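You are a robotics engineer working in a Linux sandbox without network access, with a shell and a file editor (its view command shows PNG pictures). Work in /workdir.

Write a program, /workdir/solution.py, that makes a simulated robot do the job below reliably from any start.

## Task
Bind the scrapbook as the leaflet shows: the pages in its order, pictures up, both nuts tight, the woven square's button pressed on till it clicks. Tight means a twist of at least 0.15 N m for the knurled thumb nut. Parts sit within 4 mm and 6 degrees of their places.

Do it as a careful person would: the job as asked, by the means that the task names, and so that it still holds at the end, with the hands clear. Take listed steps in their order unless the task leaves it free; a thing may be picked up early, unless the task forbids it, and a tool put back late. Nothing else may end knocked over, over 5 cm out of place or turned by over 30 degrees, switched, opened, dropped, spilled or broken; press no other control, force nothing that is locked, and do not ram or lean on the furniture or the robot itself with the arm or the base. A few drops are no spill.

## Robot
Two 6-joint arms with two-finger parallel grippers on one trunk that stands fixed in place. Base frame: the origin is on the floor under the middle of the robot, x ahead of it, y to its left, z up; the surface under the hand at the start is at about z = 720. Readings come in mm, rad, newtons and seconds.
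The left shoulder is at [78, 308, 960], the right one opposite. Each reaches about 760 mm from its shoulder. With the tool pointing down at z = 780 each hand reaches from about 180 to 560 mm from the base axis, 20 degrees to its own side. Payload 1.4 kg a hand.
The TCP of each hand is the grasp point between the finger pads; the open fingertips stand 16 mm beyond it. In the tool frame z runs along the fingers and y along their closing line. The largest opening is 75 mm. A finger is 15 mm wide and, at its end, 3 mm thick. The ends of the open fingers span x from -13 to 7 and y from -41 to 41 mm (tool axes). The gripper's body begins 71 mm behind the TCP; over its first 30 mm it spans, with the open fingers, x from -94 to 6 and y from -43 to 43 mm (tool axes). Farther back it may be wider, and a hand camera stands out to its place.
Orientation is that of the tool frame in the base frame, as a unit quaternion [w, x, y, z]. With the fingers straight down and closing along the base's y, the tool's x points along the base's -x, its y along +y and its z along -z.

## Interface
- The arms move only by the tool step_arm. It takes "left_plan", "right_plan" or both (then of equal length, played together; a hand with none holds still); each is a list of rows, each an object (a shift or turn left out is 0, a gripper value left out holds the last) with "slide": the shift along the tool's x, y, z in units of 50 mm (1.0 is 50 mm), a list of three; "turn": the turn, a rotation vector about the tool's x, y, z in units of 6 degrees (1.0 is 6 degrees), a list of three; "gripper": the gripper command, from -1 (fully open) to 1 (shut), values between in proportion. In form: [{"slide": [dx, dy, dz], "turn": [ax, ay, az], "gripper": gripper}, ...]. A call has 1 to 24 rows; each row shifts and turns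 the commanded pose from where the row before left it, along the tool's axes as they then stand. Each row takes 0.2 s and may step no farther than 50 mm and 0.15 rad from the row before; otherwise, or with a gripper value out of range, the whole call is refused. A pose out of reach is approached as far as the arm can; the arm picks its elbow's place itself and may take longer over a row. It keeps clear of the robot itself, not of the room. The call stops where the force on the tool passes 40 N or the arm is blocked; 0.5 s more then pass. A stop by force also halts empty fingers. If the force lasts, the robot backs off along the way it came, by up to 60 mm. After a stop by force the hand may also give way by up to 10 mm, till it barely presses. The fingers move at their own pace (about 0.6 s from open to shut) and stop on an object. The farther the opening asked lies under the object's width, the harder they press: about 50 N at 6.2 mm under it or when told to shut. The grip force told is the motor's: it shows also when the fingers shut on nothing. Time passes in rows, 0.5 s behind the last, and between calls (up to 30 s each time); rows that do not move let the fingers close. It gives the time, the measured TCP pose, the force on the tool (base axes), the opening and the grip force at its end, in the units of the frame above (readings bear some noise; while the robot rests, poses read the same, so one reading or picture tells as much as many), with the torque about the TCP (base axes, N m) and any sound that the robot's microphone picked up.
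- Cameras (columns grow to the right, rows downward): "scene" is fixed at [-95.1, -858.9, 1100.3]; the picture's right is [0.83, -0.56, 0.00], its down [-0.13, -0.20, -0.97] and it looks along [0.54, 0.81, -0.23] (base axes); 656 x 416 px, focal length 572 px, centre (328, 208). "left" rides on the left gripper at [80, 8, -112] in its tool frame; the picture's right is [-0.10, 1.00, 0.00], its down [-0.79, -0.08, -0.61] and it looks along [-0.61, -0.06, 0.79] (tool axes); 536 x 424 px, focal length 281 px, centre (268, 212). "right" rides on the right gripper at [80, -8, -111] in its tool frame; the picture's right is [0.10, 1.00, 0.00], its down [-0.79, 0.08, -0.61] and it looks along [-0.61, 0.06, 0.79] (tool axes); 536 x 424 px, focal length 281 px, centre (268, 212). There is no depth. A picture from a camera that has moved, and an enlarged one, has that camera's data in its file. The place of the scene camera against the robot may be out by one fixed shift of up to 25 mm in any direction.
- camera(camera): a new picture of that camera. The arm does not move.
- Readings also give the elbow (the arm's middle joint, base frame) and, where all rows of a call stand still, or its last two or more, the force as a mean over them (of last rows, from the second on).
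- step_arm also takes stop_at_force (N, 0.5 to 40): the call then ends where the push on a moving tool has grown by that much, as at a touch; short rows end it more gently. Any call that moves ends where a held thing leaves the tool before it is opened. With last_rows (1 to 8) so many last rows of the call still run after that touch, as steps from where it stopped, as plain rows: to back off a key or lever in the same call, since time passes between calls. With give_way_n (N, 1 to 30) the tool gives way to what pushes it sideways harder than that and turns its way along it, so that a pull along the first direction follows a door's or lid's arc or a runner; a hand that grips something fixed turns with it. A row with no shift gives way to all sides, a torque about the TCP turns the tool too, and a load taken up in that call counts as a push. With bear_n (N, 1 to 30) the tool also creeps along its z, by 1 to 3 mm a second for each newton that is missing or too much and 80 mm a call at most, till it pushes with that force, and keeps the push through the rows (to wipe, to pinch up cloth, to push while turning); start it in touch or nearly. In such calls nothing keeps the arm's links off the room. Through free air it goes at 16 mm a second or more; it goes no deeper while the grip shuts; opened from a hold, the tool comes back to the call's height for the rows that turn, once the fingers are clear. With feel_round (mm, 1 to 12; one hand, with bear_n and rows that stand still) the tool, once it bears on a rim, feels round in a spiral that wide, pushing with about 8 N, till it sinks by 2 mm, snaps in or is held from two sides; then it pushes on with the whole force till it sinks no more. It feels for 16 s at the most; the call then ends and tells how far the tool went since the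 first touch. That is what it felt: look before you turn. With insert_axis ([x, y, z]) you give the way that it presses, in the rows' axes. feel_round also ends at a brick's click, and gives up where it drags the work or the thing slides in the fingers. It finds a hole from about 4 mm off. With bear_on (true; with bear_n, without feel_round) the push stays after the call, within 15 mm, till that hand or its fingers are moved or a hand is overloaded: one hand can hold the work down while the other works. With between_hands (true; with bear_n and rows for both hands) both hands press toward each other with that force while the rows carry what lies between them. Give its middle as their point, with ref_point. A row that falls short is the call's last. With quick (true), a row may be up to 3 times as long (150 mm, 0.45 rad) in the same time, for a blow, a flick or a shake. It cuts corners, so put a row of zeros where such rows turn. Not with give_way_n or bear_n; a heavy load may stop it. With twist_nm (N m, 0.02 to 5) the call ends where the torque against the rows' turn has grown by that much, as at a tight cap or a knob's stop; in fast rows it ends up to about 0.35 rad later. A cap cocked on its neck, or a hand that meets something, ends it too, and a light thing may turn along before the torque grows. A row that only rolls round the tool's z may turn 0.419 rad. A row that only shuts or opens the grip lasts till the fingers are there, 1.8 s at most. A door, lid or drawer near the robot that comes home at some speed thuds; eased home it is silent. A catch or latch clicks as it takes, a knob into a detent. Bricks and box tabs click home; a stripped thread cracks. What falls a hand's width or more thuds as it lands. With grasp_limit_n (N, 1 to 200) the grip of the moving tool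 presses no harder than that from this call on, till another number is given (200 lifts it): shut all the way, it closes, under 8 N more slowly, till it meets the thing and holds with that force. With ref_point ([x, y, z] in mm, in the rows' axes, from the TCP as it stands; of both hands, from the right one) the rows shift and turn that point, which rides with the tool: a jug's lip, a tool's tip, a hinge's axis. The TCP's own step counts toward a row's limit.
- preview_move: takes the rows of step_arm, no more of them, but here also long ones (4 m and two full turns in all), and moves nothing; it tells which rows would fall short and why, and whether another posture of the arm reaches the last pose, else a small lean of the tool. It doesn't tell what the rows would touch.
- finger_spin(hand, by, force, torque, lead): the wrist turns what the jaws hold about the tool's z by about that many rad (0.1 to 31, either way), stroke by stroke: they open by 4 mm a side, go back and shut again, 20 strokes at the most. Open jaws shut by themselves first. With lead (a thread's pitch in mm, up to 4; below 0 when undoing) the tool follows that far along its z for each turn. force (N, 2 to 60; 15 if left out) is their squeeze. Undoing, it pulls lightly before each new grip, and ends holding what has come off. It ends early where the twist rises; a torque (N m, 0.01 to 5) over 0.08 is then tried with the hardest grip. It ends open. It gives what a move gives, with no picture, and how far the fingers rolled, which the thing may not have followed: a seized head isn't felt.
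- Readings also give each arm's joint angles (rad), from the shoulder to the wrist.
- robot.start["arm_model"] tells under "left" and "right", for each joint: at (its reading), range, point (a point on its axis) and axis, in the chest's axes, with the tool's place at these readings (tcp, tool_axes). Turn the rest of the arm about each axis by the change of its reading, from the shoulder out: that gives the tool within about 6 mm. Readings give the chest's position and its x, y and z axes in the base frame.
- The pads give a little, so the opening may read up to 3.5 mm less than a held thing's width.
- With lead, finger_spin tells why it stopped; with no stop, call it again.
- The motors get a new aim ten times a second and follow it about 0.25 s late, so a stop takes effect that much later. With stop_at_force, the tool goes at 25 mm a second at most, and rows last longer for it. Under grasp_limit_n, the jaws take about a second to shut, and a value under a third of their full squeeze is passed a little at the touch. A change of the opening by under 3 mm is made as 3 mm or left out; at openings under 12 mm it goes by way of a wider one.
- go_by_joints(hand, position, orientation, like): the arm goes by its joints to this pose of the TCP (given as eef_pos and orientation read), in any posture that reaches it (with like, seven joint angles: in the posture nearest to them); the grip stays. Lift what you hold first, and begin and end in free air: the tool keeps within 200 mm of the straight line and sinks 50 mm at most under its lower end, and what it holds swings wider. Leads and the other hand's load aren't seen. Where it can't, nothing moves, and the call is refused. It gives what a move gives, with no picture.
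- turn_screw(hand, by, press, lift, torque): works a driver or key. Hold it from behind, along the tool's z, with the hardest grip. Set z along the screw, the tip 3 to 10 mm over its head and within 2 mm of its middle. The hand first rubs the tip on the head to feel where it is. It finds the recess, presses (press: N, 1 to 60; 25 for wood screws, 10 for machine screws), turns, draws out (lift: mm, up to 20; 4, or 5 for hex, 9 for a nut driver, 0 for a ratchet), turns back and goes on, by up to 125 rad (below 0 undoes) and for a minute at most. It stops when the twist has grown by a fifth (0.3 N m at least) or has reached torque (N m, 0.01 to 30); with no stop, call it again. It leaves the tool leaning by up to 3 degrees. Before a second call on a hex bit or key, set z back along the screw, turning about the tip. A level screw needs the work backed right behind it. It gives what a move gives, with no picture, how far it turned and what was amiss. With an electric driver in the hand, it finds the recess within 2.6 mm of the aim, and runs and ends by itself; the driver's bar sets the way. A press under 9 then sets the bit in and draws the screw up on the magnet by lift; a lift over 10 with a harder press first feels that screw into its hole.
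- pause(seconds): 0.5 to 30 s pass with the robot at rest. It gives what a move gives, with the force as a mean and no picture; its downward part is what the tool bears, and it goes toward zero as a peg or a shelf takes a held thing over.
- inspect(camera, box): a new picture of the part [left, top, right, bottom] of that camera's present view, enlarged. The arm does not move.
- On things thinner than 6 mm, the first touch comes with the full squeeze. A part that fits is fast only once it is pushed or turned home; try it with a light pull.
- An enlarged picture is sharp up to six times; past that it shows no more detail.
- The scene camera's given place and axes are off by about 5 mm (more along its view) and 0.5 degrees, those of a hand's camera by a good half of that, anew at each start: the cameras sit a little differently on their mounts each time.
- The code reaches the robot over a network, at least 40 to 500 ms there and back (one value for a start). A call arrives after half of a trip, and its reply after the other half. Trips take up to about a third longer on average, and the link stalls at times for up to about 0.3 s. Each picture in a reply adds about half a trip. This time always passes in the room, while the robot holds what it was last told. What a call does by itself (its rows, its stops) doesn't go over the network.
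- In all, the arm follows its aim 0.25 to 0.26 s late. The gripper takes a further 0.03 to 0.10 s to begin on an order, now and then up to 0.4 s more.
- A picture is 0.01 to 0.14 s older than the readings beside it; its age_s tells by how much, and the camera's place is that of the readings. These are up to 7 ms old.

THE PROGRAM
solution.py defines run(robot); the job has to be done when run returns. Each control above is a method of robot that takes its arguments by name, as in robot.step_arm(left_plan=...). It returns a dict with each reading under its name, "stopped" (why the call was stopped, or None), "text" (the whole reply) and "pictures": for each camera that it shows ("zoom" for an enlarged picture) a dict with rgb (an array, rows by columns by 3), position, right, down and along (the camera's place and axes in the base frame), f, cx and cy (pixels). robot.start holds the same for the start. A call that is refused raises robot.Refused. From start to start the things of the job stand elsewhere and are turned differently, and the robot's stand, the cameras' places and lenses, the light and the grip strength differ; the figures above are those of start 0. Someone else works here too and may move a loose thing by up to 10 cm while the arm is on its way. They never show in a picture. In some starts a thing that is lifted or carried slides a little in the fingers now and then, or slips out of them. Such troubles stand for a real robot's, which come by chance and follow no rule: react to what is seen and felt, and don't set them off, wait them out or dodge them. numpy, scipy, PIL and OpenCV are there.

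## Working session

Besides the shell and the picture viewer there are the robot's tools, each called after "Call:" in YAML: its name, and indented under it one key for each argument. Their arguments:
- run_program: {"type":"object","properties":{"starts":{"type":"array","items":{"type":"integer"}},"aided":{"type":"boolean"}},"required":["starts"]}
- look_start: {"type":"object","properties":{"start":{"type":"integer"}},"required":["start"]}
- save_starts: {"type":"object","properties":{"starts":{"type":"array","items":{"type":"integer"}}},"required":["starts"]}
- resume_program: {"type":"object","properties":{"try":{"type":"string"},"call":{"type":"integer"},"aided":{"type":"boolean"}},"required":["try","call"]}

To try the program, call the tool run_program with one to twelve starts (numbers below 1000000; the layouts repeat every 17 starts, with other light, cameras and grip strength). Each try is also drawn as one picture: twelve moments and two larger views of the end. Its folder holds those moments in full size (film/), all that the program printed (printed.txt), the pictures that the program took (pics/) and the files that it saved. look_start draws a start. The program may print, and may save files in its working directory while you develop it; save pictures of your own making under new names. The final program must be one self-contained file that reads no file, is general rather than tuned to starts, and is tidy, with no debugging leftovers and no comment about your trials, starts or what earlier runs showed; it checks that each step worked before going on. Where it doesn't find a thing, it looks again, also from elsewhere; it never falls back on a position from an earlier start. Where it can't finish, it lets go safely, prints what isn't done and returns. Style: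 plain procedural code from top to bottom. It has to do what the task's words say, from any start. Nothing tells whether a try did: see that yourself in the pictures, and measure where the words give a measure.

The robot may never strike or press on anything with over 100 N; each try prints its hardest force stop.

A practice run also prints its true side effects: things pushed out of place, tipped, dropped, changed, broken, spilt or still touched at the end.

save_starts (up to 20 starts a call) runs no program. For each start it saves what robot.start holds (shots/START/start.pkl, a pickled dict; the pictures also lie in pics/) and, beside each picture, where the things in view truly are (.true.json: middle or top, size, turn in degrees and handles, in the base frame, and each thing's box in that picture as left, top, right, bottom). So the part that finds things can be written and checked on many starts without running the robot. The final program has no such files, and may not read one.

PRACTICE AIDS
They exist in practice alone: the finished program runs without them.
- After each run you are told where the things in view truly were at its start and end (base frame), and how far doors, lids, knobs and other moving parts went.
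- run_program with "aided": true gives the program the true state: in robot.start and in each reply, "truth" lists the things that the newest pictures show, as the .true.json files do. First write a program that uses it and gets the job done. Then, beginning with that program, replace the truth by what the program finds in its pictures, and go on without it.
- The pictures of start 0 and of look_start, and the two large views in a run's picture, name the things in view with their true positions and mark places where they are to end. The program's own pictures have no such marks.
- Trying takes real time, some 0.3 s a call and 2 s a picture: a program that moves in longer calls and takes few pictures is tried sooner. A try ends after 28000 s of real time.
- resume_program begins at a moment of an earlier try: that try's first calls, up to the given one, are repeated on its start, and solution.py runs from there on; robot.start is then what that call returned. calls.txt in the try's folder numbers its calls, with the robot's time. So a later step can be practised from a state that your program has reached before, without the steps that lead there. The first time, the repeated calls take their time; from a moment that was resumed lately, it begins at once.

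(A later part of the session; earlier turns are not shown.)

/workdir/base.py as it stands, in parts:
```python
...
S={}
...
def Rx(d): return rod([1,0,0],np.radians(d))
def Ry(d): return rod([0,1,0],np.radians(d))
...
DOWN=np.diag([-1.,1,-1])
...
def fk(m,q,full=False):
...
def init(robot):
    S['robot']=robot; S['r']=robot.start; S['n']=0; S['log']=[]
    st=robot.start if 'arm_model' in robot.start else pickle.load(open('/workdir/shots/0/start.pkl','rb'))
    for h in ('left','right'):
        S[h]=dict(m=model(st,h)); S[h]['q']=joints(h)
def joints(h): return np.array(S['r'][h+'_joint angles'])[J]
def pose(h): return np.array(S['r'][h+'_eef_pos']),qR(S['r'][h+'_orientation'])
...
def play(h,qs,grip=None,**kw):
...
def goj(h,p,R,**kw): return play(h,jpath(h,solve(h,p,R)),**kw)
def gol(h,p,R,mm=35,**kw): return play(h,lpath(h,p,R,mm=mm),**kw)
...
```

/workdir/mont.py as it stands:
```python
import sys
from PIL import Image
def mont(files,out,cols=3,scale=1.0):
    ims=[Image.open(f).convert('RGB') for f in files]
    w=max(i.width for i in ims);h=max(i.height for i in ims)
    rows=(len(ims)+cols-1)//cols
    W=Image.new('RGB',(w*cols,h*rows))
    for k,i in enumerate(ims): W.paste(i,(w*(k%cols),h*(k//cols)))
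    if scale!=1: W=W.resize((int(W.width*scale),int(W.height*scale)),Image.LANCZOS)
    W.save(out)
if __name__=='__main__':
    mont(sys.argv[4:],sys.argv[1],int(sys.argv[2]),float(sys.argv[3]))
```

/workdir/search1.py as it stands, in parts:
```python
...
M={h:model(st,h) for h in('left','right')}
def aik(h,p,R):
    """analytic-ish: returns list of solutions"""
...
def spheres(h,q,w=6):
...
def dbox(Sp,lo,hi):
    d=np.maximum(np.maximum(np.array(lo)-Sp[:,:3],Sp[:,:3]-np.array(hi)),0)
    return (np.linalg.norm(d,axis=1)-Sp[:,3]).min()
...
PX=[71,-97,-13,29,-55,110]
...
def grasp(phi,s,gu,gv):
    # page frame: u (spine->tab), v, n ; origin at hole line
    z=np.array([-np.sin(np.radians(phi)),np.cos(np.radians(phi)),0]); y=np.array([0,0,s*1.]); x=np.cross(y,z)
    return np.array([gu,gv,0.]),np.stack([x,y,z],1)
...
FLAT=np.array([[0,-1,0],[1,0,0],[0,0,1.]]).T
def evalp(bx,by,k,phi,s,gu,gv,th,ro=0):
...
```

View /tmp/m.png

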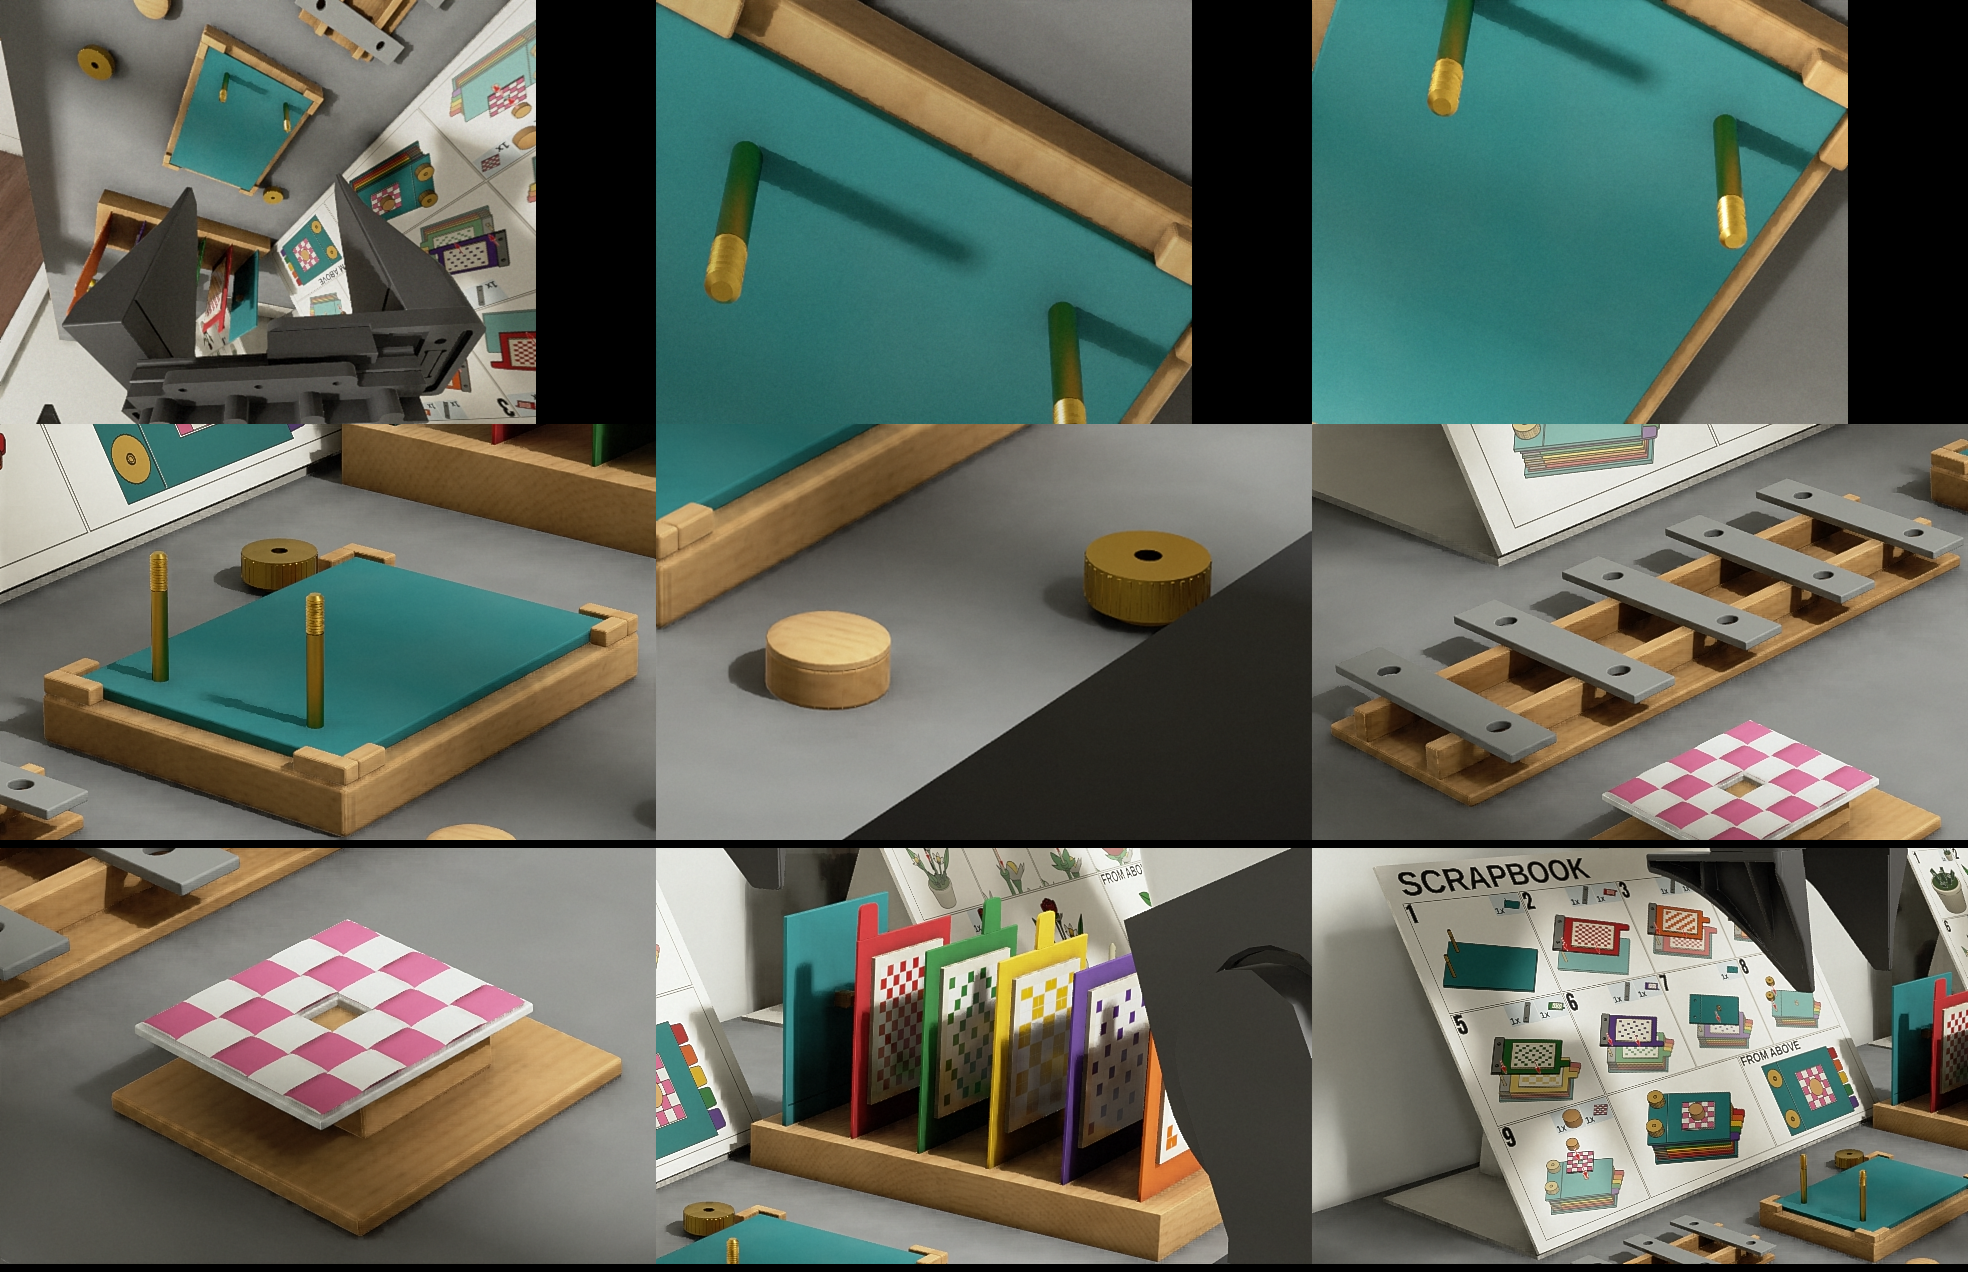

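```bash
cd /workdir && python3 mont.py /tmp/m.png 3 1 runs/009_start13/S0.png runs/009_start13/S1.png runs/009_start13/S2.png runs/010_start13/film/02_20s.png runs/010_start4/film/02*.png runs/010_start7/film/03*.png; cat an2.py | head -80; cat runs/010_start4/printed.txt
```

```text
from base import *
from scipy.optimize import least_squares
st=pickle.load(open('shots/4/start.pkl','rb')); m=model(st,'left')
HP=np.array([[485+s*28*np.cos(a),y+s*28*np.sin(a),736.5] for y,a in zip((44,88,132,176,220),np.radians([0,-1,1,0,-1])) for s in(-1,1)])
obs=[o for o in pickle.load(open('obs1.pkl','rb')) if o['n'] not in('A20',)]
def proj(R,p,c,P):
    X=(P-p)@R; return X[:,:2]/X[:,2:]*c['f']+[c['cx'],c['cy']]
for o in obs:
    o['mR']=o['tR'].T@o['R']; o['mp']=o['tR'].T@(o['p']-o['tp'])
mp=np.mean([o['mp'] for o in obs],0); mR=Rot.from_matrix([o['mR'] for o in obs]).mean().as_matrix()
print('mount',mp,np.std([o['mp'] for o in obs],0), np.degrees(np.std([logR(mR.T@o['mR']) for o in obs],0)))
for o in obs:
    o['q0']=o['q']
    o['q']=ik(m,o['p']-o['R']@mR.T@mp,o['R']@mR.T,o['q'])[0]
    p,R,P,A=fk(m,o['q'],True)
    com=[(P[1]+P[2])/2,(P[2]+P[3])/2,p+R@[-44,0,-150]]; ms=[1.2,1.0,1.3]
    o['g']=np.array([sum(np.cross((c-P[j])/1000,[0,0,-9.8*w])@A[j] for k,(c,w) in enumerate(zip(com,ms)) if k>=min(j-1,2)) for j in range(6)])
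def res(x,sel,extra=None):
    out=[]
    P=HP+x[18:48].reshape(10,3)
    for o in sel:
        p,R=fk(m,o['q']+x[:6]+x[12:18]*o['g'])
        out.append(((proj(R@expR(x[6:9])@mR,p+R@(mp+x[9:12]),o['c'],P[o['idx']])-o['uv'])*281/o['c']['f']).ravel())
    return np.concatenate(out+[x[:6]/0.05*.2,x[6:9]/0.006*.2,x[9:12]/2*.2,x[12:18]/0.01*.2,x[18:48]/0.5*.2])
A=[o for o in obs if o['n'][0]=='A']; B=[o for o in obs if o['n'][0]=='B']
r=least_squares(res,np.zeros(48),args=(A+B[::5],),loss='soft_l1',f_scale=0.5,x_scale='jac')
x=r.x
print('off deg',np.degrees(x[:6]),'cam',np.degrees(x[6:9]),x[9:12],'compl mrad/Nm',x[12:18]*1000,'rms',np.sqrt(np.mean(r.fun**2)))
P=HP+x[18:48].reshape(10,3)
log=pickle.load(open('runs/005_start4/log.pkl','rb'))
Bl=log[-60:]
for o in A+B:
    p,R=fk(m,o['q']+x[:6]+x[12:18]*o['g']); cR=R@expR(x[6:9])@mR; cp=p+R@(mp+x[9:12]); T=P.mean(0)
    def f(y): return (proj(expR(y[:3])@cR,expR(y[:3])@(cp-T)+T+y[3:],o['c'],P[o['idx']])-o['uv']).ravel()
    y=least_squares(f,np.zeros(6),loss='soft_l1',f_scale=0.5,x_scale=[.01]*3+[1]*3).x
    ex=''
    if o['n'][0]=='B':
        k=int(o['n'][1:]); ex=('j%d'%(k//10),((o['q']-B[0]['q'])*1000).round(0),((Bl[k][1][-1]-o['q'])*1000).round(0))
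    print(o['n'],np.degrees(y[:3]),y[3:],*ex)
['shut', 4.0, 52.7, -0.37, 'up', 871.0, 3.7, -1.8, 'out', 3.7, 3.7, 3.7, 3.7] True
['shut', 4.0, 52.1, -0.38, 'up', 872.6, 3.7, -1.4, 'out', 3.7, 3.7, 3.7, 3.7] True
['shut', 4.0, 52.3, -0.35, 'up', 869.7, 3.7, -2.4, 'out', 3.7, 3.7, 3.7, 3.7] True
```

View /tmp/m.png

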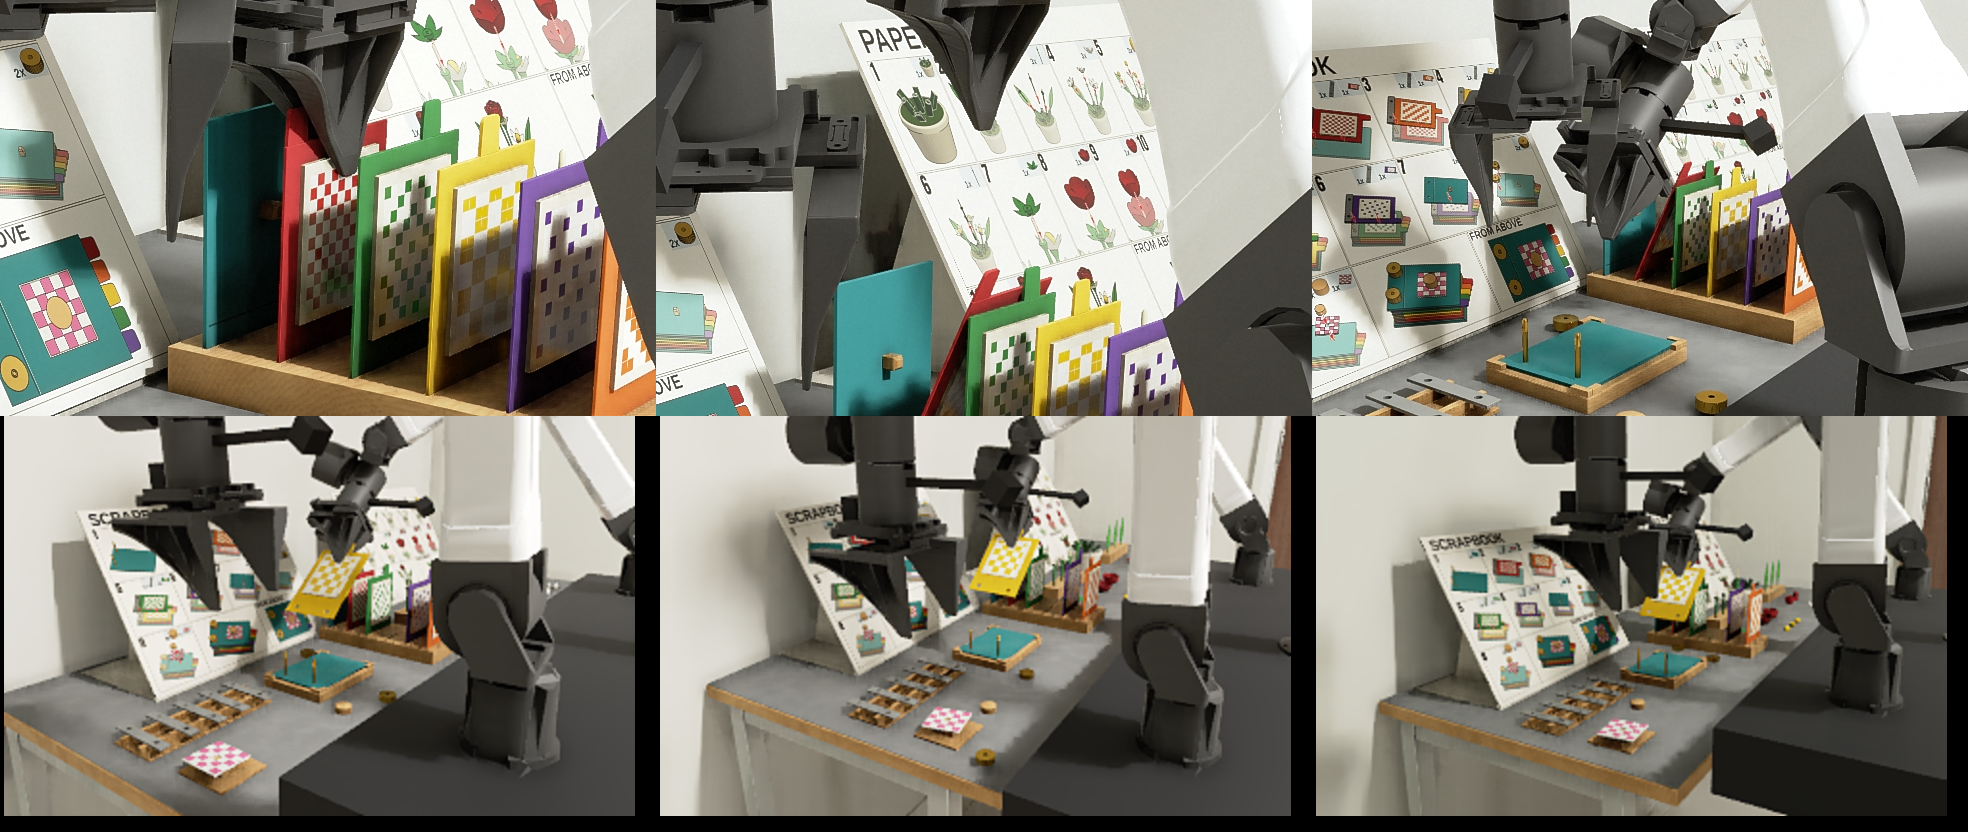

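```bash
cd /workdir && cat > search2.py <<'E'
from search1 import *
for bx,by in [(395,-133),(345,-83),(445,-83),(395,67),(445,67),(445,17),(495,-83),(495,-33),(495,17)]:
  for k in (0,2,4):
    s=''
    for th in (20,25,30,35):
      res=[]
      for phi in (60,75,90,105,120):
        for sg in(-1,1):
          for gu,gv in [(104,-20),(104,0),(104,20)]:
            o=evalp(bx,by,k,phi,sg,gu,gv,th)
            if o: res.append((min(o['mj_pick']*200,o['mj_put']*200,o['c_pick'],o['c_put']),phi,sg,gv,o))
      res.sort(key=lambda r:-r[0])
      r=res[0]; n=[r for r in res if r[1]==90 and r[3]==0][0]
      s+=' | th%d best %.0f phi%d s%d v%d; 90: %.0f (mj %.2f)'%(th,*r[:4],n[0],n[4]['mj_put'])
    print(bx,by,k,s)
E
python3 search2.py
```

```text
395 -133 0  | th20 best -19 phi60 s-1 v20; 90: -30 (mj 0.32) | th25 best -7 phi105 s1 v-20; 90: -14 (mj 0.40) | th30 best 7 phi105 s1 v-20; 90: 4 (mj 0.49) | th35 best 24 phi105 s1 v-20; 90: 22 (mj 0.58)
395 -133 2  | th20 best -19 phi60 s-1 v20; 90: -23 (mj 0.32) | th25 best -7 phi105 s1 v-20; 90: -13 (mj 0.40) | th30 best 7 phi105 s1 v-20; 90: 4 (mj 0.49) | th35 best 24 phi90 s1 v0; 90: 24 (mj 0.58)
395 -133 4  | th20 best 39 phi90 s1 v-20; 90: 31 (mj 0.32) | th25 best 39 phi90 s1 v-20; 90: 32 (mj 0.40) | th30 best 39 phi90 s1 v0; 90: 39 (mj 0.49) | th35 best 39 phi90 s1 v0; 90: 39 (mj 0.58)
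345 -83 0  | th20 best -6 phi120 s1 v-20; 90: -32 (mj 0.32) | th25 best -5 phi120 s1 v-20; 90: -30 (mj 0.41) | th30 best 7 phi120 s1 v-20; 90: -10 (mj 0.50) | th35 best 23 phi105 s1 v0; 90: 9 (mj 0.59)
345 -83 2  | th20 best -6 phi120 s1 v-20; 90: -23 (mj 0.32) | th25 best 0 phi120 s1 v0; 90: -20 (mj 0.41) | th30 best 13 phi120 s1 v0; 90: -3 (mj 0.50) | th35 best 23 phi105 s1 v0; 90: 17 (mj 0.59)
345 -83 4  | th20 best 33 phi90 s1 v-20; 90: 31 (mj 0.32) | th25 best 33 phi90 s1 v-20; 90: 32 (mj 0.41) | th30 best 39 phi90 s1 v0; 90: 39 (mj 0.50) | th35 best 39 phi90 s1 v0; 90: 39 (mj 0.59)
445 -83 0  | th20 best -13 phi60 s-1 v0; 90: -32 (mj 0.32) | th25 best -11 phi60 s-1 v-20; 90: -28 (mj 0.41) | th30 best 5 phi105 s1 v-20; 90: -8 (mj 0.50) | th35 best 24 phi105 s1 v-20; 90: 12 (mj 0.59)
445 -83 2  | th20 best -9 phi60 s-1 v-20; 90: -22 (mj 0.32) | th25 best -11 phi60 s-1 v-20; 90: -19 (mj 0.41) | th30 best 5 phi105 s1 v-20; 90: -2 (mj 0.50) | th35 best 24 phi105 s1 v-20; 90: 18 (mj 0.59)
445 -83 4  | th20 best 39 phi90 s1 v-20; 90: 31 (mj 0.32) | th25 best 39 phi90 s1 v-20; 90: 32 (mj 0.41) | th30 best 39 phi90 s1 v0; 90: 39 (mj 0.50) | th35 best 39 phi90 s1 v0; 90: 39 (mj 0.59)
395 67 0  | th20 best -10 phi120 s1 v-20; 90: -33 (mj -0.04) | th25 best -3 phi60 s-1 v0; 90: -31 (mj -0.11) | th30 best 8 phi60 s-1 v0; 90: -17 (mj 0.65) | th35 best 13 phi120 s1 v-20; 90: -5 (mj 0.73)
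395 67 2  | th20 best -5 phi75 s-1 v0; 90: -33 (mj -0.04) | th25 best -2 phi75 s-1 v-20; 90: -31 (mj -0.11) | th30 best 13 phi60 s-1 v20; 90: -17 (mj 0.65) | th35 best 13 phi120 s1 v-20; 90: -2 (mj 0.73)
395 67 4  | th20 best 39 phi90 s1 v-20; 90: 31 (mj 0.51) | th25 best 39 phi90 s1 v-20; 90: 32 (mj 0.58) | th30 best 39 phi90 s1 v0; 90: 39 (mj 0.65) | th35 best 39 phi90 s1 v0; 90: 39 (mj 0.73)
445 67 0  | th20 best -13 phi60 s-1 v0; 90: -31 (mj -0.11) | th25 best -3 phi60 s-1 v0; 90: -31 (mj 0.55) | th30 best 8 phi60 s-1 v0; 90: -19 (mj 0.62) | th35 best 8 phi60 s-1 v0; 90: -5 (mj 0.70)
445 67 2  | th20 best -4 phi60 s-1 v-20; 90: -31 (mj -0.11) | th25 best -2 phi75 s-1 v-20; 90: -31 (mj 0.55) | th30 best 13 phi60 s-1 v20; 90: -16 (mj 0.62) | th35 best 11 phi105 s1 v20; 90: 1 (mj 0.70)
445 67 4  | th20 best 39 phi90 s1 v-20; 90: 31 (mj 0.47) | th25 best 39 phi90 s1 v-20; 90: 32 (mj 0.55) | th30 best 39 phi90 s1 v0; 90: 39 (mj 0.62) | th35 best 39 phi90 s1 v0; 90: 39 (mj 0.70)
445 17 0  | th20 best -13 phi60 s-1 v0; 90: -29 (mj 0.41) | th25 best -3 phi60 s-1 v0; 90: -28 (mj 0.49) | th30 best 7 phi60 s-1 v0; 90: -21 (mj 0.57) | th35 best 15 phi105 s1 v20; 90: -2 (mj 0.66)
445 17 2  | th20 best -4 phi60 s-1 v-20; 90: -29 (mj 0.41) | th25 best -3 phi60 s-1 v0; 90: -28 (mj 0.49) | th30 best 7 phi60 s-1 v0; 90: -12 (mj 0.57) | th35 best 17 phi105 s1 v20; 90: 8 (mj 0.66)
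445 17 4  | th20 best 39 phi90 s1 v-20; 90: 31 (mj 0.41) | th25 best 39 phi90 s1 v-20; 90: 32 (mj 0.49) | th30 best 39 phi90 s1 v0; 90: 39 (mj 0.57) | th35 best 39 phi90 s1 v0; 90: 39 (mj 0.66)
495 -83 0  | th20 best -27 phi75 s1 v0; 90: -32 (mj 0.32) | th25 best -18 phi105 s1 v-20; 90: -27 (mj 0.41) | th30 best 1 phi105 s1 v-20; 90: -7 (mj 0.49) | th35 best 15 phi90 s1 v-20; 90: 13 (mj 0.58)
495 -83 2  | th20 best -4 phi60 s-1 v-20; 90: -22 (mj 0.32) | th25 best -16 phi60 s-1 v-20; 90: -19 (mj 0.41) | th30 best 2 phi90 s1 v-20; 90: -1 (mj 0.49) | th35 best 19 phi90 s1 v0; 90: 19 (mj 0.58)
495 -83 4  | th20 best 39 phi90 s1 v-20; 90: 31 (mj 0.32) | th25 best 39 phi90 s1 v-20; 90: 32 (mj 0.41) | th30 best 39 phi90 s1 v0; 90: 39 (mj 0.49) | th35 best 39 phi90 s1 v0; 90: 39 (mj 0.58)
495 -33 0  | th20 best -13 phi60 s-1 v0; 90: -28 (mj 0.34) | th25 best -3 phi60 s-1 v0; 90: -29 (mj 0.43) | th30 best -12 phi60 s-1 v-20; 90: -15 (mj 0.52) | th35 best 6 phi90 s1 v-20; 90: -4 (mj 0.61)
495 -33 2  | th20 best -4 phi60 s-1 v-20; 90: -25 (mj 0.34) | th25 best -3 phi60 s-1 v0; 90: -24 (mj 0.43) | th30 best 0 phi105 s1 v-20; 90: -6 (mj 0.52) | th35 best 21 phi105 s1 v-20; 90: 14 (mj 0.61)
495 -33 4  | th20 best 39 phi90 s1 v-20; 90: 31 (mj 0.34) | th25 best 39 phi90 s1 v-20; 90: 32 (mj 0.43) | th30 best 39 phi90 s1 v0; 90: 39 (mj 0.52) | th35 best 39 phi90 s1 v0; 90: 39 (mj 0.61)
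495 17 0  | th20 best -13 phi60 s-1 v0; 90: -69 (mj -0.35) | th25 best -3 phi60 s-1 v0; 90: -83 (mj -0.42) | th30 best -1 phi60 s-1 v0; 90: -91 (mj -0.46) | th35 best -8 phi75 s1 v0; 90: -96 (mj -0.48)
495 17 2  | th20 best -4 phi60 s-1 v-20; 90: -28 (mj 0.39) | th25 best -3 phi60 s-1 v0; 90: -27 (mj 0.47) | th30 best -1 phi60 s-1 v0; 90: -11 (mj 0.56) | th35 best 14 phi105 s1 v-20; 90: 10 (mj 0.64)
495 17 4  | th20 best 39 phi90 s1 v-20; 90: 31 (mj 0.39) | th25 best 39 phi90 s1 v-20; 90: 32 (mj 0.47) | th30 best 39 phi90 s1 v0; 90: 39 (mj 0.56) | th35 best 39 phi90 s1 v0; 90: 39 (mj 0.64)
```

```bash
cd /workdir && cat > search3.py <<'E'
from search1 import *
for bx,by in [(395,-133),(345,-83),(395,67),(445,17),(495,-33),(495,17)]:
  for th in (28,32):
    k=0
    g,G=grasp(90,1,104,-7); F=Rx(-th)@FLAT
    q=aik('right',np.array([bx,by+58,772])+F@g,F@G)
    if q is None: print('none'); continue
    Sp=spheres('right',q,10)
    D=np.array([[dbox(s[None],[bx+PX[j]-4,by-271,720],[bx+PX[j]+2,by-179,869]) for j in range(k+1,6)] for s in Sp])
    o=np.argsort(D.min(1))[:4]
    p,R,P,A=fk(M['right'],q,True)
    print(bx,by,th,q,'A4',A[4],[(int(i-len(Sp)),int(D[i].argmin()+1),round(D[i].min()),(Sp[i,:3]-[bx,by,0]).round().tolist()) for i in o])
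print(M['right'])
E
python3 search3.py
```

```text
395 -133 28 [-0.04  0.75  1.85  0.61  0.49 -0.08] A4 [-1.    0.04  0.07] [(-14, 3, -3, [37.0, -157.0, 887.0]), (-13, 3, -1, [37.0, -180.0, 899.0]), (-10, 2, 1, [-18.0, -179.0, 903.0]), (-9, 3, 4, [7.0, -180.0, 901.0])]
395 -133 32 [-0.01  0.7   1.87  0.59  0.56 -0.02] A4 [-1.    0.01  0.02] [(-14, 3, 14, [37.0, -149.0, 901.0]), (-10, 2, 15, [-18.0, -171.0, 916.0]), (-13, 3, 16, [37.0, -171.0, 915.0]), (-9, 3, 18, [7.0, -171.0, 916.0])]
345 -83 28 [0.11 0.59 2.19 0.15 0.5  0.24] A4 [-0.97 -0.11 -0.21] [(-10, 2, -14, [-16.0, -187.0, 888.0]), (-9, 3, -4, [8.0, -184.0, 893.0]), (-14, 3, -3, [37.0, -157.0, 887.0]), (-13, 3, -1, [37.0, -180.0, 899.0])]
345 -83 32 [0.14 0.54 2.19 0.2  0.57 0.26] A4 [-0.97 -0.14 -0.22] [(-10, 2, 1, [-16.0, -179.0, 903.0]), (-9, 3, 10, [8.0, -175.0, 909.0]), (-14, 3, 14, [37.0, -149.0, 901.0]), (-13, 3, 16, [37.0, -171.0, 915.0])]
395 67 28 [ 0.46  0.78  1.9  -0.24  0.66  0.82] A4 [-0.68 -0.34 -0.64] [(-10, 2, -22, [-0.0, -199.0, 863.0]), (-9, 3, -19, [17.0, -191.0, 880.0]), (-14, 3, -2, [37.0, -157.0, 887.0]), (-13, 3, -1, [37.0, -180.0, 899.0])]
395 67 32 [ 0.48  0.74  1.86 -0.1   0.72  0.78] A4 [-0.71 -0.37 -0.6 ] [(-10, 2, -17, [-2.0, -192.0, 882.0]), (-9, 3, -3, [16.0, -182.0, 897.0]), (-14, 3, 14, [37.0, -149.0, 901.0]), (-13, 3, 16, [37.0, -171.0, 915.0])]
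445 17 28 [0.31 0.86 1.69 0.07 0.57 0.6 ] A4 [-0.82 -0.27 -0.5 ] [(-10, 2, -29, [-8.0, -195.0, 871.0]), (-9, 3, -13, [12.0, -189.0, 884.0]), (-14, 3, -2, [37.0, -157.0, 887.0]), (-13, 3, -1, [37.0, -180.0, 899.0])]
445 17 32 [0.33 0.83 1.65 0.18 0.64 0.58] A4 [-0.84 -0.29 -0.46] [(-10, 2, -12, [-9.0, -187.0, 890.0]), (-9, 3, 2, [12.0, -180.0, 901.0]), (-14, 3, 14, [37.0, -149.0, 901.0]), (-13, 3, 16, [37.0, -171.0, 915.0])]
495 -33 28 [0.18 1.   1.37 0.45 0.52 0.37] A4 [-0.93 -0.17 -0.32] [(-10, 2, -21, [-14.0, -190.0, 881.0]), (-9, 3, -7, [9.0, -186.0, 889.0]), (-14, 3, -3, [37.0, -157.0, 887.0]), (-13, 3, -1, [37.0, -180.0, 899.0])]
495 -33 32 [0.2  0.98 1.34 0.52 0.59 0.37] A4 [-0.93 -0.19 -0.3 ] [(-10, 2, -3, [-14.0, -182.0, 899.0]), (-9, 3, 7, [9.0, -177.0, 906.0]), (-14, 3, 14, [37.0, -149.0, 901.0]), (-13, 3, 16, [37.0, -171.0, 915.0])]
495 17 28 [0.28 1.01 1.36 0.28 0.56 0.55] A4 [-0.85 -0.25 -0.46] [(-10, 2, -28, [-10.0, -194.0, 873.0]), (-9, 3, -12, [12.0, -188.0, 885.0]), (-14, 3, -2, [37.0, -157.0, 887.0]), (-13, 3, -1, [37.0, -180.0, 899.0])]
495 17 32 [0.3  0.99 1.32 0.39 0.63 0.53] A4 [-0.86 -0.27 -0.43] [(-10, 2, -10, [-10.0, -186.0, 892.0]), (-9, 3, 3, [11.0, -179.0, 902.0]), (-14, 3, 14, [37.0, -149.0, 901.0]), (-13, 3, 16, [37.0, -171.0, 915.0])]
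{'at': array([-0.81,  0.41,  1.45,  1.27,  1.58, -0.8 ]), 'rng': array([[-2.58,  3.02],
       [-1.54,  2.06],
       [ 0.03,  3.05],
       [-1.54,  1.54],
       [ 0.03,  3.11],
       [-2.06,  2.06]]), 'pt': array([[  60. , -300. ,  919.1],
       [  73.9, -314.4,  960. ],
       [ 146.4, -390.2, 1202.3],
       [ 320.7, -572.2, 1190.3],
       [ 348.5, -601.2, 1116.6],
       [ 321.2, -573.1, 1081. ]]), 'ax': array([[ 0.  ,  0.  ,  1.  ],
       [ 0.72,  0.69,  0.  ],
       [ 0.72,  0.69,  0.  ],
       [ 0.72,  0.69,  0.  ],
       [-0.69,  0.72, -0.01],
       [ 0.  , -0.01, -1.  ]]), 'tcp': array([ 277.5, -574.3,  949.9]), 'R': array([[-1.  ,  0.  ,  0.  ],
       [ 0.  ,  1.  , -0.01],
       [-0.  , -0.01, -1.  ]])}
```

```bash
cd /workdir
sed -n '/^def run/,$p' runs/005_start4/solution.py; python3 - <<'E'
import pickle,numpy as np
np.set_printoptions(precision=0,suppress=True,linewidth=200)
J=[0,1,3,4,5,6]
log=pickle.load(open('runs/005_start4/log.pkl','rb'))
prev=None
for h,qs,r in log[-60:]:
    q=np.array(r[h+'_joint angles'])[J]
    if prev is not None: print('dcmd',(qs[-1]-prev[0])*1000,'dq',(q-prev[1])*1000,'lag',(qs[-1]-q)*1000)
    prev=(qs[-1],q)
E
```

```text
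def run(robot):
    init(robot)
    rng=np.random.default_rng(1)
    T=np.array([485,132,737.]); h='left'
    goj(h,[330,200,950],DOWN)
    k=0
    while k<24:
        yaw=rng.uniform(-110,70); pitch=rng.uniform(-5,25); d=rng.uniform(190,280)
        p,R=look_pose(h,T,d,yaw=yaw,pix=(268+rng.uniform(-40,40),rng.uniform(95,135)))
        Rt=expR(np.radians([rng.uniform(-15,15),-pitch,0])); p=T+Rt@(p-T); R=Rt@R
        q,e=ik(S[h]['m'],p,R,[0.4,0.8,1.2,1.1,1.57,0])
        w=p+R@[-94,0,-100]; 
        if e>0.1 or p[2]<800 or max(w[0],p[0])-(596+(min(w[2],p[2]+60)-720)*0.45)>-60 or q[2]<0.6 or abs(q[5])>1.9: continue
        play(h,jpath(h,q)); S['r']=robot.pause(seconds=0.5); snap(h,name='A%02d'%k); k+=1
    p,R=look_pose(h,T,190,pix=(268,120)); goj(h,p,R)
    q0=S[h]['q'].copy(); k=0
    for j in range(6):
        for d in (40,60,45,30,10,-20,-40,-25,-10,0):
            q=q0.copy(); q[j]+=d/1000
            play(h,[q,q,q]); snap(h,[100,0,436,266],name='B%02d'%k); k+=1
    pickle.dump(S['log'],open('log.pkl','wb'))
dcmd [20.  0.  0.  0.  0.  0.] dq [21.  0. 14. -5.  0. -2.] lag [  1.  10. -14.   4.  -5.  -5.]
dcmd [-15.   0.   0.   0.   0.   0.] dq [ -7.   2. -17.  11.  -2.  -3.] lag [-7.  8.  3. -7. -3. -2.]
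dcmd [-15.   0.   0.   0.   0.   0.] dq [-17.   2.   2.  -4.  -1.   0.] lag [-5.  6.  1. -3. -2. -2.]
dcmd [-20.   0.   0.   0.   0.   0.] dq [-21.   0.   3.  -2.   0.  -2.] lag [-4.  6. -2. -1. -2. -0.]
dcmd [-30.   0.   0.   0.   0.   0.] dq [-30.   1.  -7.   7.   0.   2.] lag [-4.  5.  5. -8. -2. -2.]
dcmd [-20.   0.   0.   0.   0.   0.] dq [-21.   0.   4.  -5.   0.  -2.] lag [-3.  5.  1. -3. -2. -0.]
dcmd [15.  0.  0.  0.  0.  0.] dq [ 7.  0.  8. -7.  0.  0.] lag [ 5.  5. -7.  4. -2. -0.]
dcmd [15.  0.  0.  0.  0.  0.] dq [19.  0. -1.  5.  0.  2.] lag [ 1.  5. -6. -1. -2. -2.]
dcmd [10.  0.  0.  0.  0.  0.] dq [ 9.  0. -6.  6.  0.  0.] lag [ 2.  5.  0. -7. -2. -2.]
dcmd [ 0. 40.  0.  0.  0.  0.] dq [ 0. 27. -3. -2. -2. -4.] lag [ 2. 18.  3. -5. -0.  2.]
dcmd [ 0. 20.  0.  0.  0.  0.] dq [ 0. 26.  0.  3.  2.  2.] lag [ 2. 12.  3. -8. -2. -0.]
dcmd [  0. -15.   0.   0.   0.   0.] dq [ 0.  0.  0. -5. -2.  0.] lag [ 2. -3.  3. -3. -0. -0.]
dcmd [  0. -15.   0.   0.   0.   0.] dq [ 0. -2. -5.  9.  0.  0.] lag [  2. -16.   8. -12.  -0.  -0.]
dcmd [  0. -20.   0.   0.   0.   0.] dq [ 0. -2. -4.  0.  0.  0.] lag [  2. -34.  12. -12.  -0.  -0.]
dcmd [  0. -30.   0.   0.   0.   0.] dq [  0. -42.  -2.  -5.   0.   0.] lag [  2. -22.  14.  -7.  -0.  -0.]
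dcmd [  0. -20.   0.   0.   0.   0.] dq [  0. -14.   9.   1.   0.   0.] lag [  2. -28.   5.  -8.  -0.  -0.]
dcmd [ 0. 15.  0.  0.  0.  0.] dq [  0.  -5.  16. -14.   0.   0.] lag [  2.  -8. -11.   6.  -0.  -0.]
dcmd [ 0. 15.  0.  0.  0.  0.] dq [ 2.  0. -4.  7.  0.  0.] lag [-0.  7. -7. -1. -0. -0.]
dcmd [ 0. 10.  0.  0.  0.  0.] dq [ -2.  12. -17.   7.   0.   0.] lag [ 2.  5. 10. -8. -0. -0.]
dcmd [ 0.  0. 40.  0.  0.  0.] dq [ 2.  2. 47. -5.  2.  0.] lag [-0.  3.  3. -3. -2. -0.]
dcmd [ 0.  0. 20.  0.  0.  0.] dq [ 0.  0. 12.  4. -2.  0.] lag [-0.  3. 11. -7. -0. -0.]
dcmd [  0.   0. -15.   0.   0.   0.] dq [ 0.  0. -2. -7.  0.  0.] lag [-0.  3. -2.  0. -0. -0.]
dcmd [  0.   0. -15.   0.   0.   0.] dq [  0.   0. -27.   8.   0.   0.] lag [-0.  3. 10. -8. -0. -0.]
dcmd [  0.   0. -20.   0.   0.   0.] dq [ 0.  0. -7.  0.  0.  0.] lag [-0.  3. -3. -8. -0. -0.]
dcmd [  0.   0. -30.   0.   0.   0.] dq [  0.  -2. -23.  -7.   0.   0.] lag [ -0.   5. -10.  -1.  -0.  -0.]
dcmd [  0.   0. -20.   0.   0.   0.] dq [  0.  -1. -21.   2.   0.   0.] lag [-0.  6. -9. -3. -0. -0.]
dcmd [ 0.  0. 15.  0.  0.  0.] dq [ 0.  1. -2.  4.  0.  0.] lag [-0.  5.  8. -7. -0. -0.]
dcmd [ 0.  0. 15.  0.  0.  0.] dq [ 2.  0. 33. -6.  2.  0.] lag [ -2.   5. -10.  -1.  -2.  -0.]
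dcmd [ 0.  0. 10.  0.  0.  0.] dq [ 0.  2.  6. -3. -2.  0.] lag [-2.  3. -6.  2. -0. -0.]
dcmd [ 0.  0.  0. 40.  0.  0.] dq [ 0.  0. -4. 44.  0.  0.] lag [-2.  3. -2. -2. -0. -0.]
dcmd [ 0.  0.  0. 20.  0.  0.] dq [-2.  0.  4. 12.  0.  0.] lag [-0.  3. -6.  6. -0. -0.]
dcmd [  0.   0.   0. -15.   0.   0.] dq [ 0.  0.  0. -5.  0.  0.] lag [-0.  3. -6. -4. -0. -0.]
dcmd [  0.   0.   0. -15.   0.   0.] dq [ 0.  0. -6. -9.  0.  0.] lag [ -0.   3.   0. -10.  -0.  -0.]
dcmd [  0.   0.   0. -20.   0.   0.] dq [  2.   0.   2. -28.   0.   0.] lag [-2.  3. -2. -2. -0. -0.]
dcmd [  0.   0.   0. -30.   0.   0.] dq [ -2.   0.   4. -28.   0.   0.] lag [-0.  3. -6. -4. -0. -0.]
dcmd [  0.   0.   0. -20.   0.   0.] dq [  0.   0.   0. -16.   0.   0.] lag [-0.  3. -6. -8. -0. -0.]
dcmd [ 0.  0.  0. 15.  0.  0.] dq [ 2.  0. 10.  2.  0.  0.] lag [ -2.   3. -16.   5.  -0.  -0.]
dcmd [ 0.  0.  0. 15.  0.  0.] dq [ 0.  0. -9. 21.  0.  0.] lag [-2.  3. -7. -1. -0. -0.]
dcmd [ 0.  0.  0. 10.  0.  0.] dq [-2.  0.  7.  5.  0.  0.] lag [ -0.   3. -14.   4.  -0.  -0.]
dcmd [ 0.  0.  0.  0. 40.  0.] dq [ 2.  0. -5.  4. 33.  0.] lag [-2.  3. -9.  0.  7. -0.]
dcmd [ 0.  0.  0.  0. 20.  0.] dq [-2.  0. -2.  0. 17.  0.] lag [-0.  3. -7.  0. 10. -0.]
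dcmd [  0.   0.   0.   0. -15.   0.] dq [ 0.  0. -1. -2. -1.  0.] lag [-0.  3. -6.  2. -4. -0.]
dcmd [  0.   0.   0.   0. -15.   0.] dq [  2.   0.   1.   3. -11.   0.] lag [-2.  3. -7. -1. -8. -0.]
dcmd [  0.   0.   0.   0. -20.   0.] dq [  0.   0.  -5.   0. -19.   0.] lag [-2.  3. -2. -1. -9. -0.]
dcmd [  0.   0.   0.   0. -30.   0.] dq [ -2.   0.   0.   0. -33.   0.] lag [-0.  3. -2. -1. -6. -0.]
dcmd [  0.   0.   0.   0. -20.   0.] dq [  2.   0.   0.   0. -18.   0.] lag [-2.  3. -2. -1. -8. -0.]
dcmd [ 0.  0.  0.  0. 15.  0.] dq [ 0.  0.  4. -3.  4.  0.] lag [-2.  3. -6.  2.  3. -0.]
dcmd [ 0.  0.  0.  0. 15.  0.] dq [-2.  0. -2.  5.  7.  0.] lag [-0.  3. -4. -3. 11. -0.]
dcmd [ 0.  0.  0.  0. 10.  0.] dq [ 0.  0.  2. -3. 12.  0.] lag [-0.  3. -6.  0.  9. -0.]
dcmd [ 0.  0.  0.  0.  0. 40.] dq [ 0.  0. 14. -7.  0. 33.] lag [ -0.   3. -20.   7.   9.   7.]
dcmd [ 0.  0.  0.  0.  0. 20.] dq [  0.   0. -21.  12.   0.  17.] lag [-0.  3.  1. -5.  9. 10.]
dcmd [  0.   0.   0.   0.   0. -15.] dq [ 0.  0.  1.  0.  5. -1.] lag [-0.  3.  0. -5.  4. -4.]
dcmd [  0.   0.   0.   0.   0. -15.] dq [  0.   0.  -1.   0.  -1. -12.] lag [-0.  3.  1. -5.  5. -7.]
dcmd [  0.   0.   0.   0.   0. -20.] dq [  0.   0.   0.   0.   0. -20.] lag [-0.  3.  1. -5.  5. -7.]
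dcmd [  0.   0.   0.   0.   0. -30.] dq [  0.   0.   3.  -2.   0. -26.] lag [ -0.   3.  -2.  -3.   5. -11.]
dcmd [  0.   0.   0.   0.   0. -20.] dq [  2.   0.   0.  -2.   3. -23.] lag [-2.  3. -2. -1.  2. -8.]
dcmd [ 0.  0.  0.  0.  0. 15.] dq [-2.  0.  0.  0. -2.  4.] lag [-0.  3. -2. -1.  4.  3.]
dcmd [ 0.  0.  0.  0.  0. 15.] dq [ 0.  0.  7. -1.  0. 12.] lag [-0.  3. -9.  0.  4.  6.]
dcmd [ 0.  0.  0.  0.  0. 10.] dq [ 2.  0.  4. -4.  2. 14.] lag [ -2.   3. -13.   4.   2.   2.]
```

```bash
cd /workdir && cat > x6.py <<'E'
def run(robot):
    init(robot)
    B=np.array([445,17,739.])
    F=Rx(-29)@np.array([[0,-1,0],[1,0,0],[0,0,1.]]).T
    G=np.array([[0,-1,0],[0,0,1],[-1,0,0.]]).T
    g=np.array([100,-7,0])
    goj('left',[300,330,950],DOWN)
    out=[]
    for h,p,R in (('right',B+[0,58,90]+F@g,F@G),('right',[330,-330,950],DOWN),('left',B+[0,58,90],Ry(-25)@DOWN),('left',B+[0,58,90],DOWN),('left',[350,300,850],DOWN)):
        goj(h,np.array(p)+[0,0,50],R); gol(h,p,R,mm=10)
        print(h,S[h]['q'])
        L=[]
        for i in range(6):
            S['r']=robot.pause(seconds=0.5); L.append(np.r_[pose(h)[0]-p,(joints(h)-S[h]['q'])*1000])
        for i in range(6):
            play(h,[S[h]['q']]*(1+i%2)); L.append(np.r_[pose(h)[0]-p,(joints(h)-S[h]['q'])*1000])
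        for i in range(3):
            S['r']=robot.pause(seconds=3); L.append(np.r_[pose(h)[0]-p,(joints(h)-S[h]['q'])*1000])
        out.append(np.array(L))
        gol(h,np.array(p)+[0,0,50],R,mm=20)
    pickle.dump(out,open('out.pkl','wb'))
E
cat base.py x6.py > solution.py
```

```text
(no output)
```

Call:
run_program:
  starts: [13]

```text
start 13: the program ran to its end; ended at 144 s after 91 calls; force stops 0; side effects: none; picture: runs/011_start13/film.png
truly, at the start (base frame, mm): red scrapbook page middle [516.0, -208.0, 797.0], turned 180.0 degrees; spine spacer middle [485.0, 320.0, 735.0], turned -91.0 degrees; orange scrapbook page middle [348.0, -208.0, 797.0], turned 180.0 degrees; spine spacer middle [485.0, 276.0, 735.0], turned -90.0 degrees; yellow scrapbook page middle [432.0, -208.0, 797.0], turned 180.0 degrees; spine spacer middle [485.0, 232.0, 735.0], turned -89.0 degrees; green scrapbook page middle [474.0, -208.0, 797.0], turned -180.0 degrees; spine spacer middle [485.0, 188.0, 735.0], turned -91.0 degrees; purple scrapbook page middle [390.0, -208.0, 797.0], turned -180.0 degrees; spine spacer middle [485.0, 144.0, 735.0], turned -90.0 degrees; scrapbook front cover middle [555.0, -208.0, 792.0], turned 180.0 degrees; woven square middle [374.0, 302.0, 737.0], turned -91.0 degrees; wooden button middle [351.0, 89.0, 725.0], turned 10.0 degrees; knurled thumb nut middle [528.0, -54.0, 726.0], turned 145.0 degrees; knurled thumb nut middle [319.0, 22.0, 726.0], turned -27.0 degrees; long stem middle [490.0, -498.0, 791.0], turned -90.0 degrees
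truly, at the end (base frame, mm): red scrapbook page middle [516.0, -208.0, 797.0], turned 180.0 degrees; spine spacer middle [485.0, 320.0, 735.0], turned -91.0 degrees; orange scrapbook page middle [348.0, -208.0, 797.0], turned 180.0 degrees; spine spacer middle [485.0, 276.0, 735.0], turned -90.0 degrees; yellow scrapbook page middle [432.0, -208.0, 797.0], turned 180.0 degrees; spine spacer middle [485.0, 232.0, 735.0], turned -89.0 degrees; green scrapbook page middle [474.0, -208.0, 797.0], turned -180.0 degrees; spine spacer middle [485.0, 188.0, 735.0], turned -91.0 degrees; purple scrapbook page middle [390.0, -208.0, 797.0], turned -180.0 degrees; spine spacer middle [485.0, 144.0, 735.0], turned -90.0 degrees; scrapbook front cover middle [555.0, -208.0, 792.0], turned 180.0 degrees; woven square middle [374.0, 302.0, 737.0], turned -91.0 degrees; wooden button middle [351.0, 89.0, 725.0], turned 10.0 degrees; knurled thumb nut middle [528.0, -54.0, 726.0], turned 145.0 degrees; knurled thumb nut middle [319.0, 22.0, 726.0], turned -27.0 degrees; short stem middle [490.0, -348.0, 771.0], turned -90.0 degrees
right [0.32 0.73 1.65 0.24 0.59 0.61]
right [-0.1   0.17  1.76  1.21  1.57 -0.1 ]
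left [0.57 0.59 1.68 0.49 1.8  0.52]
left [0.48 0.96 1.02 1.16 1.57 0.48]
left [-0.    0.35  1.94  0.85  1.57 -0.  ]
```

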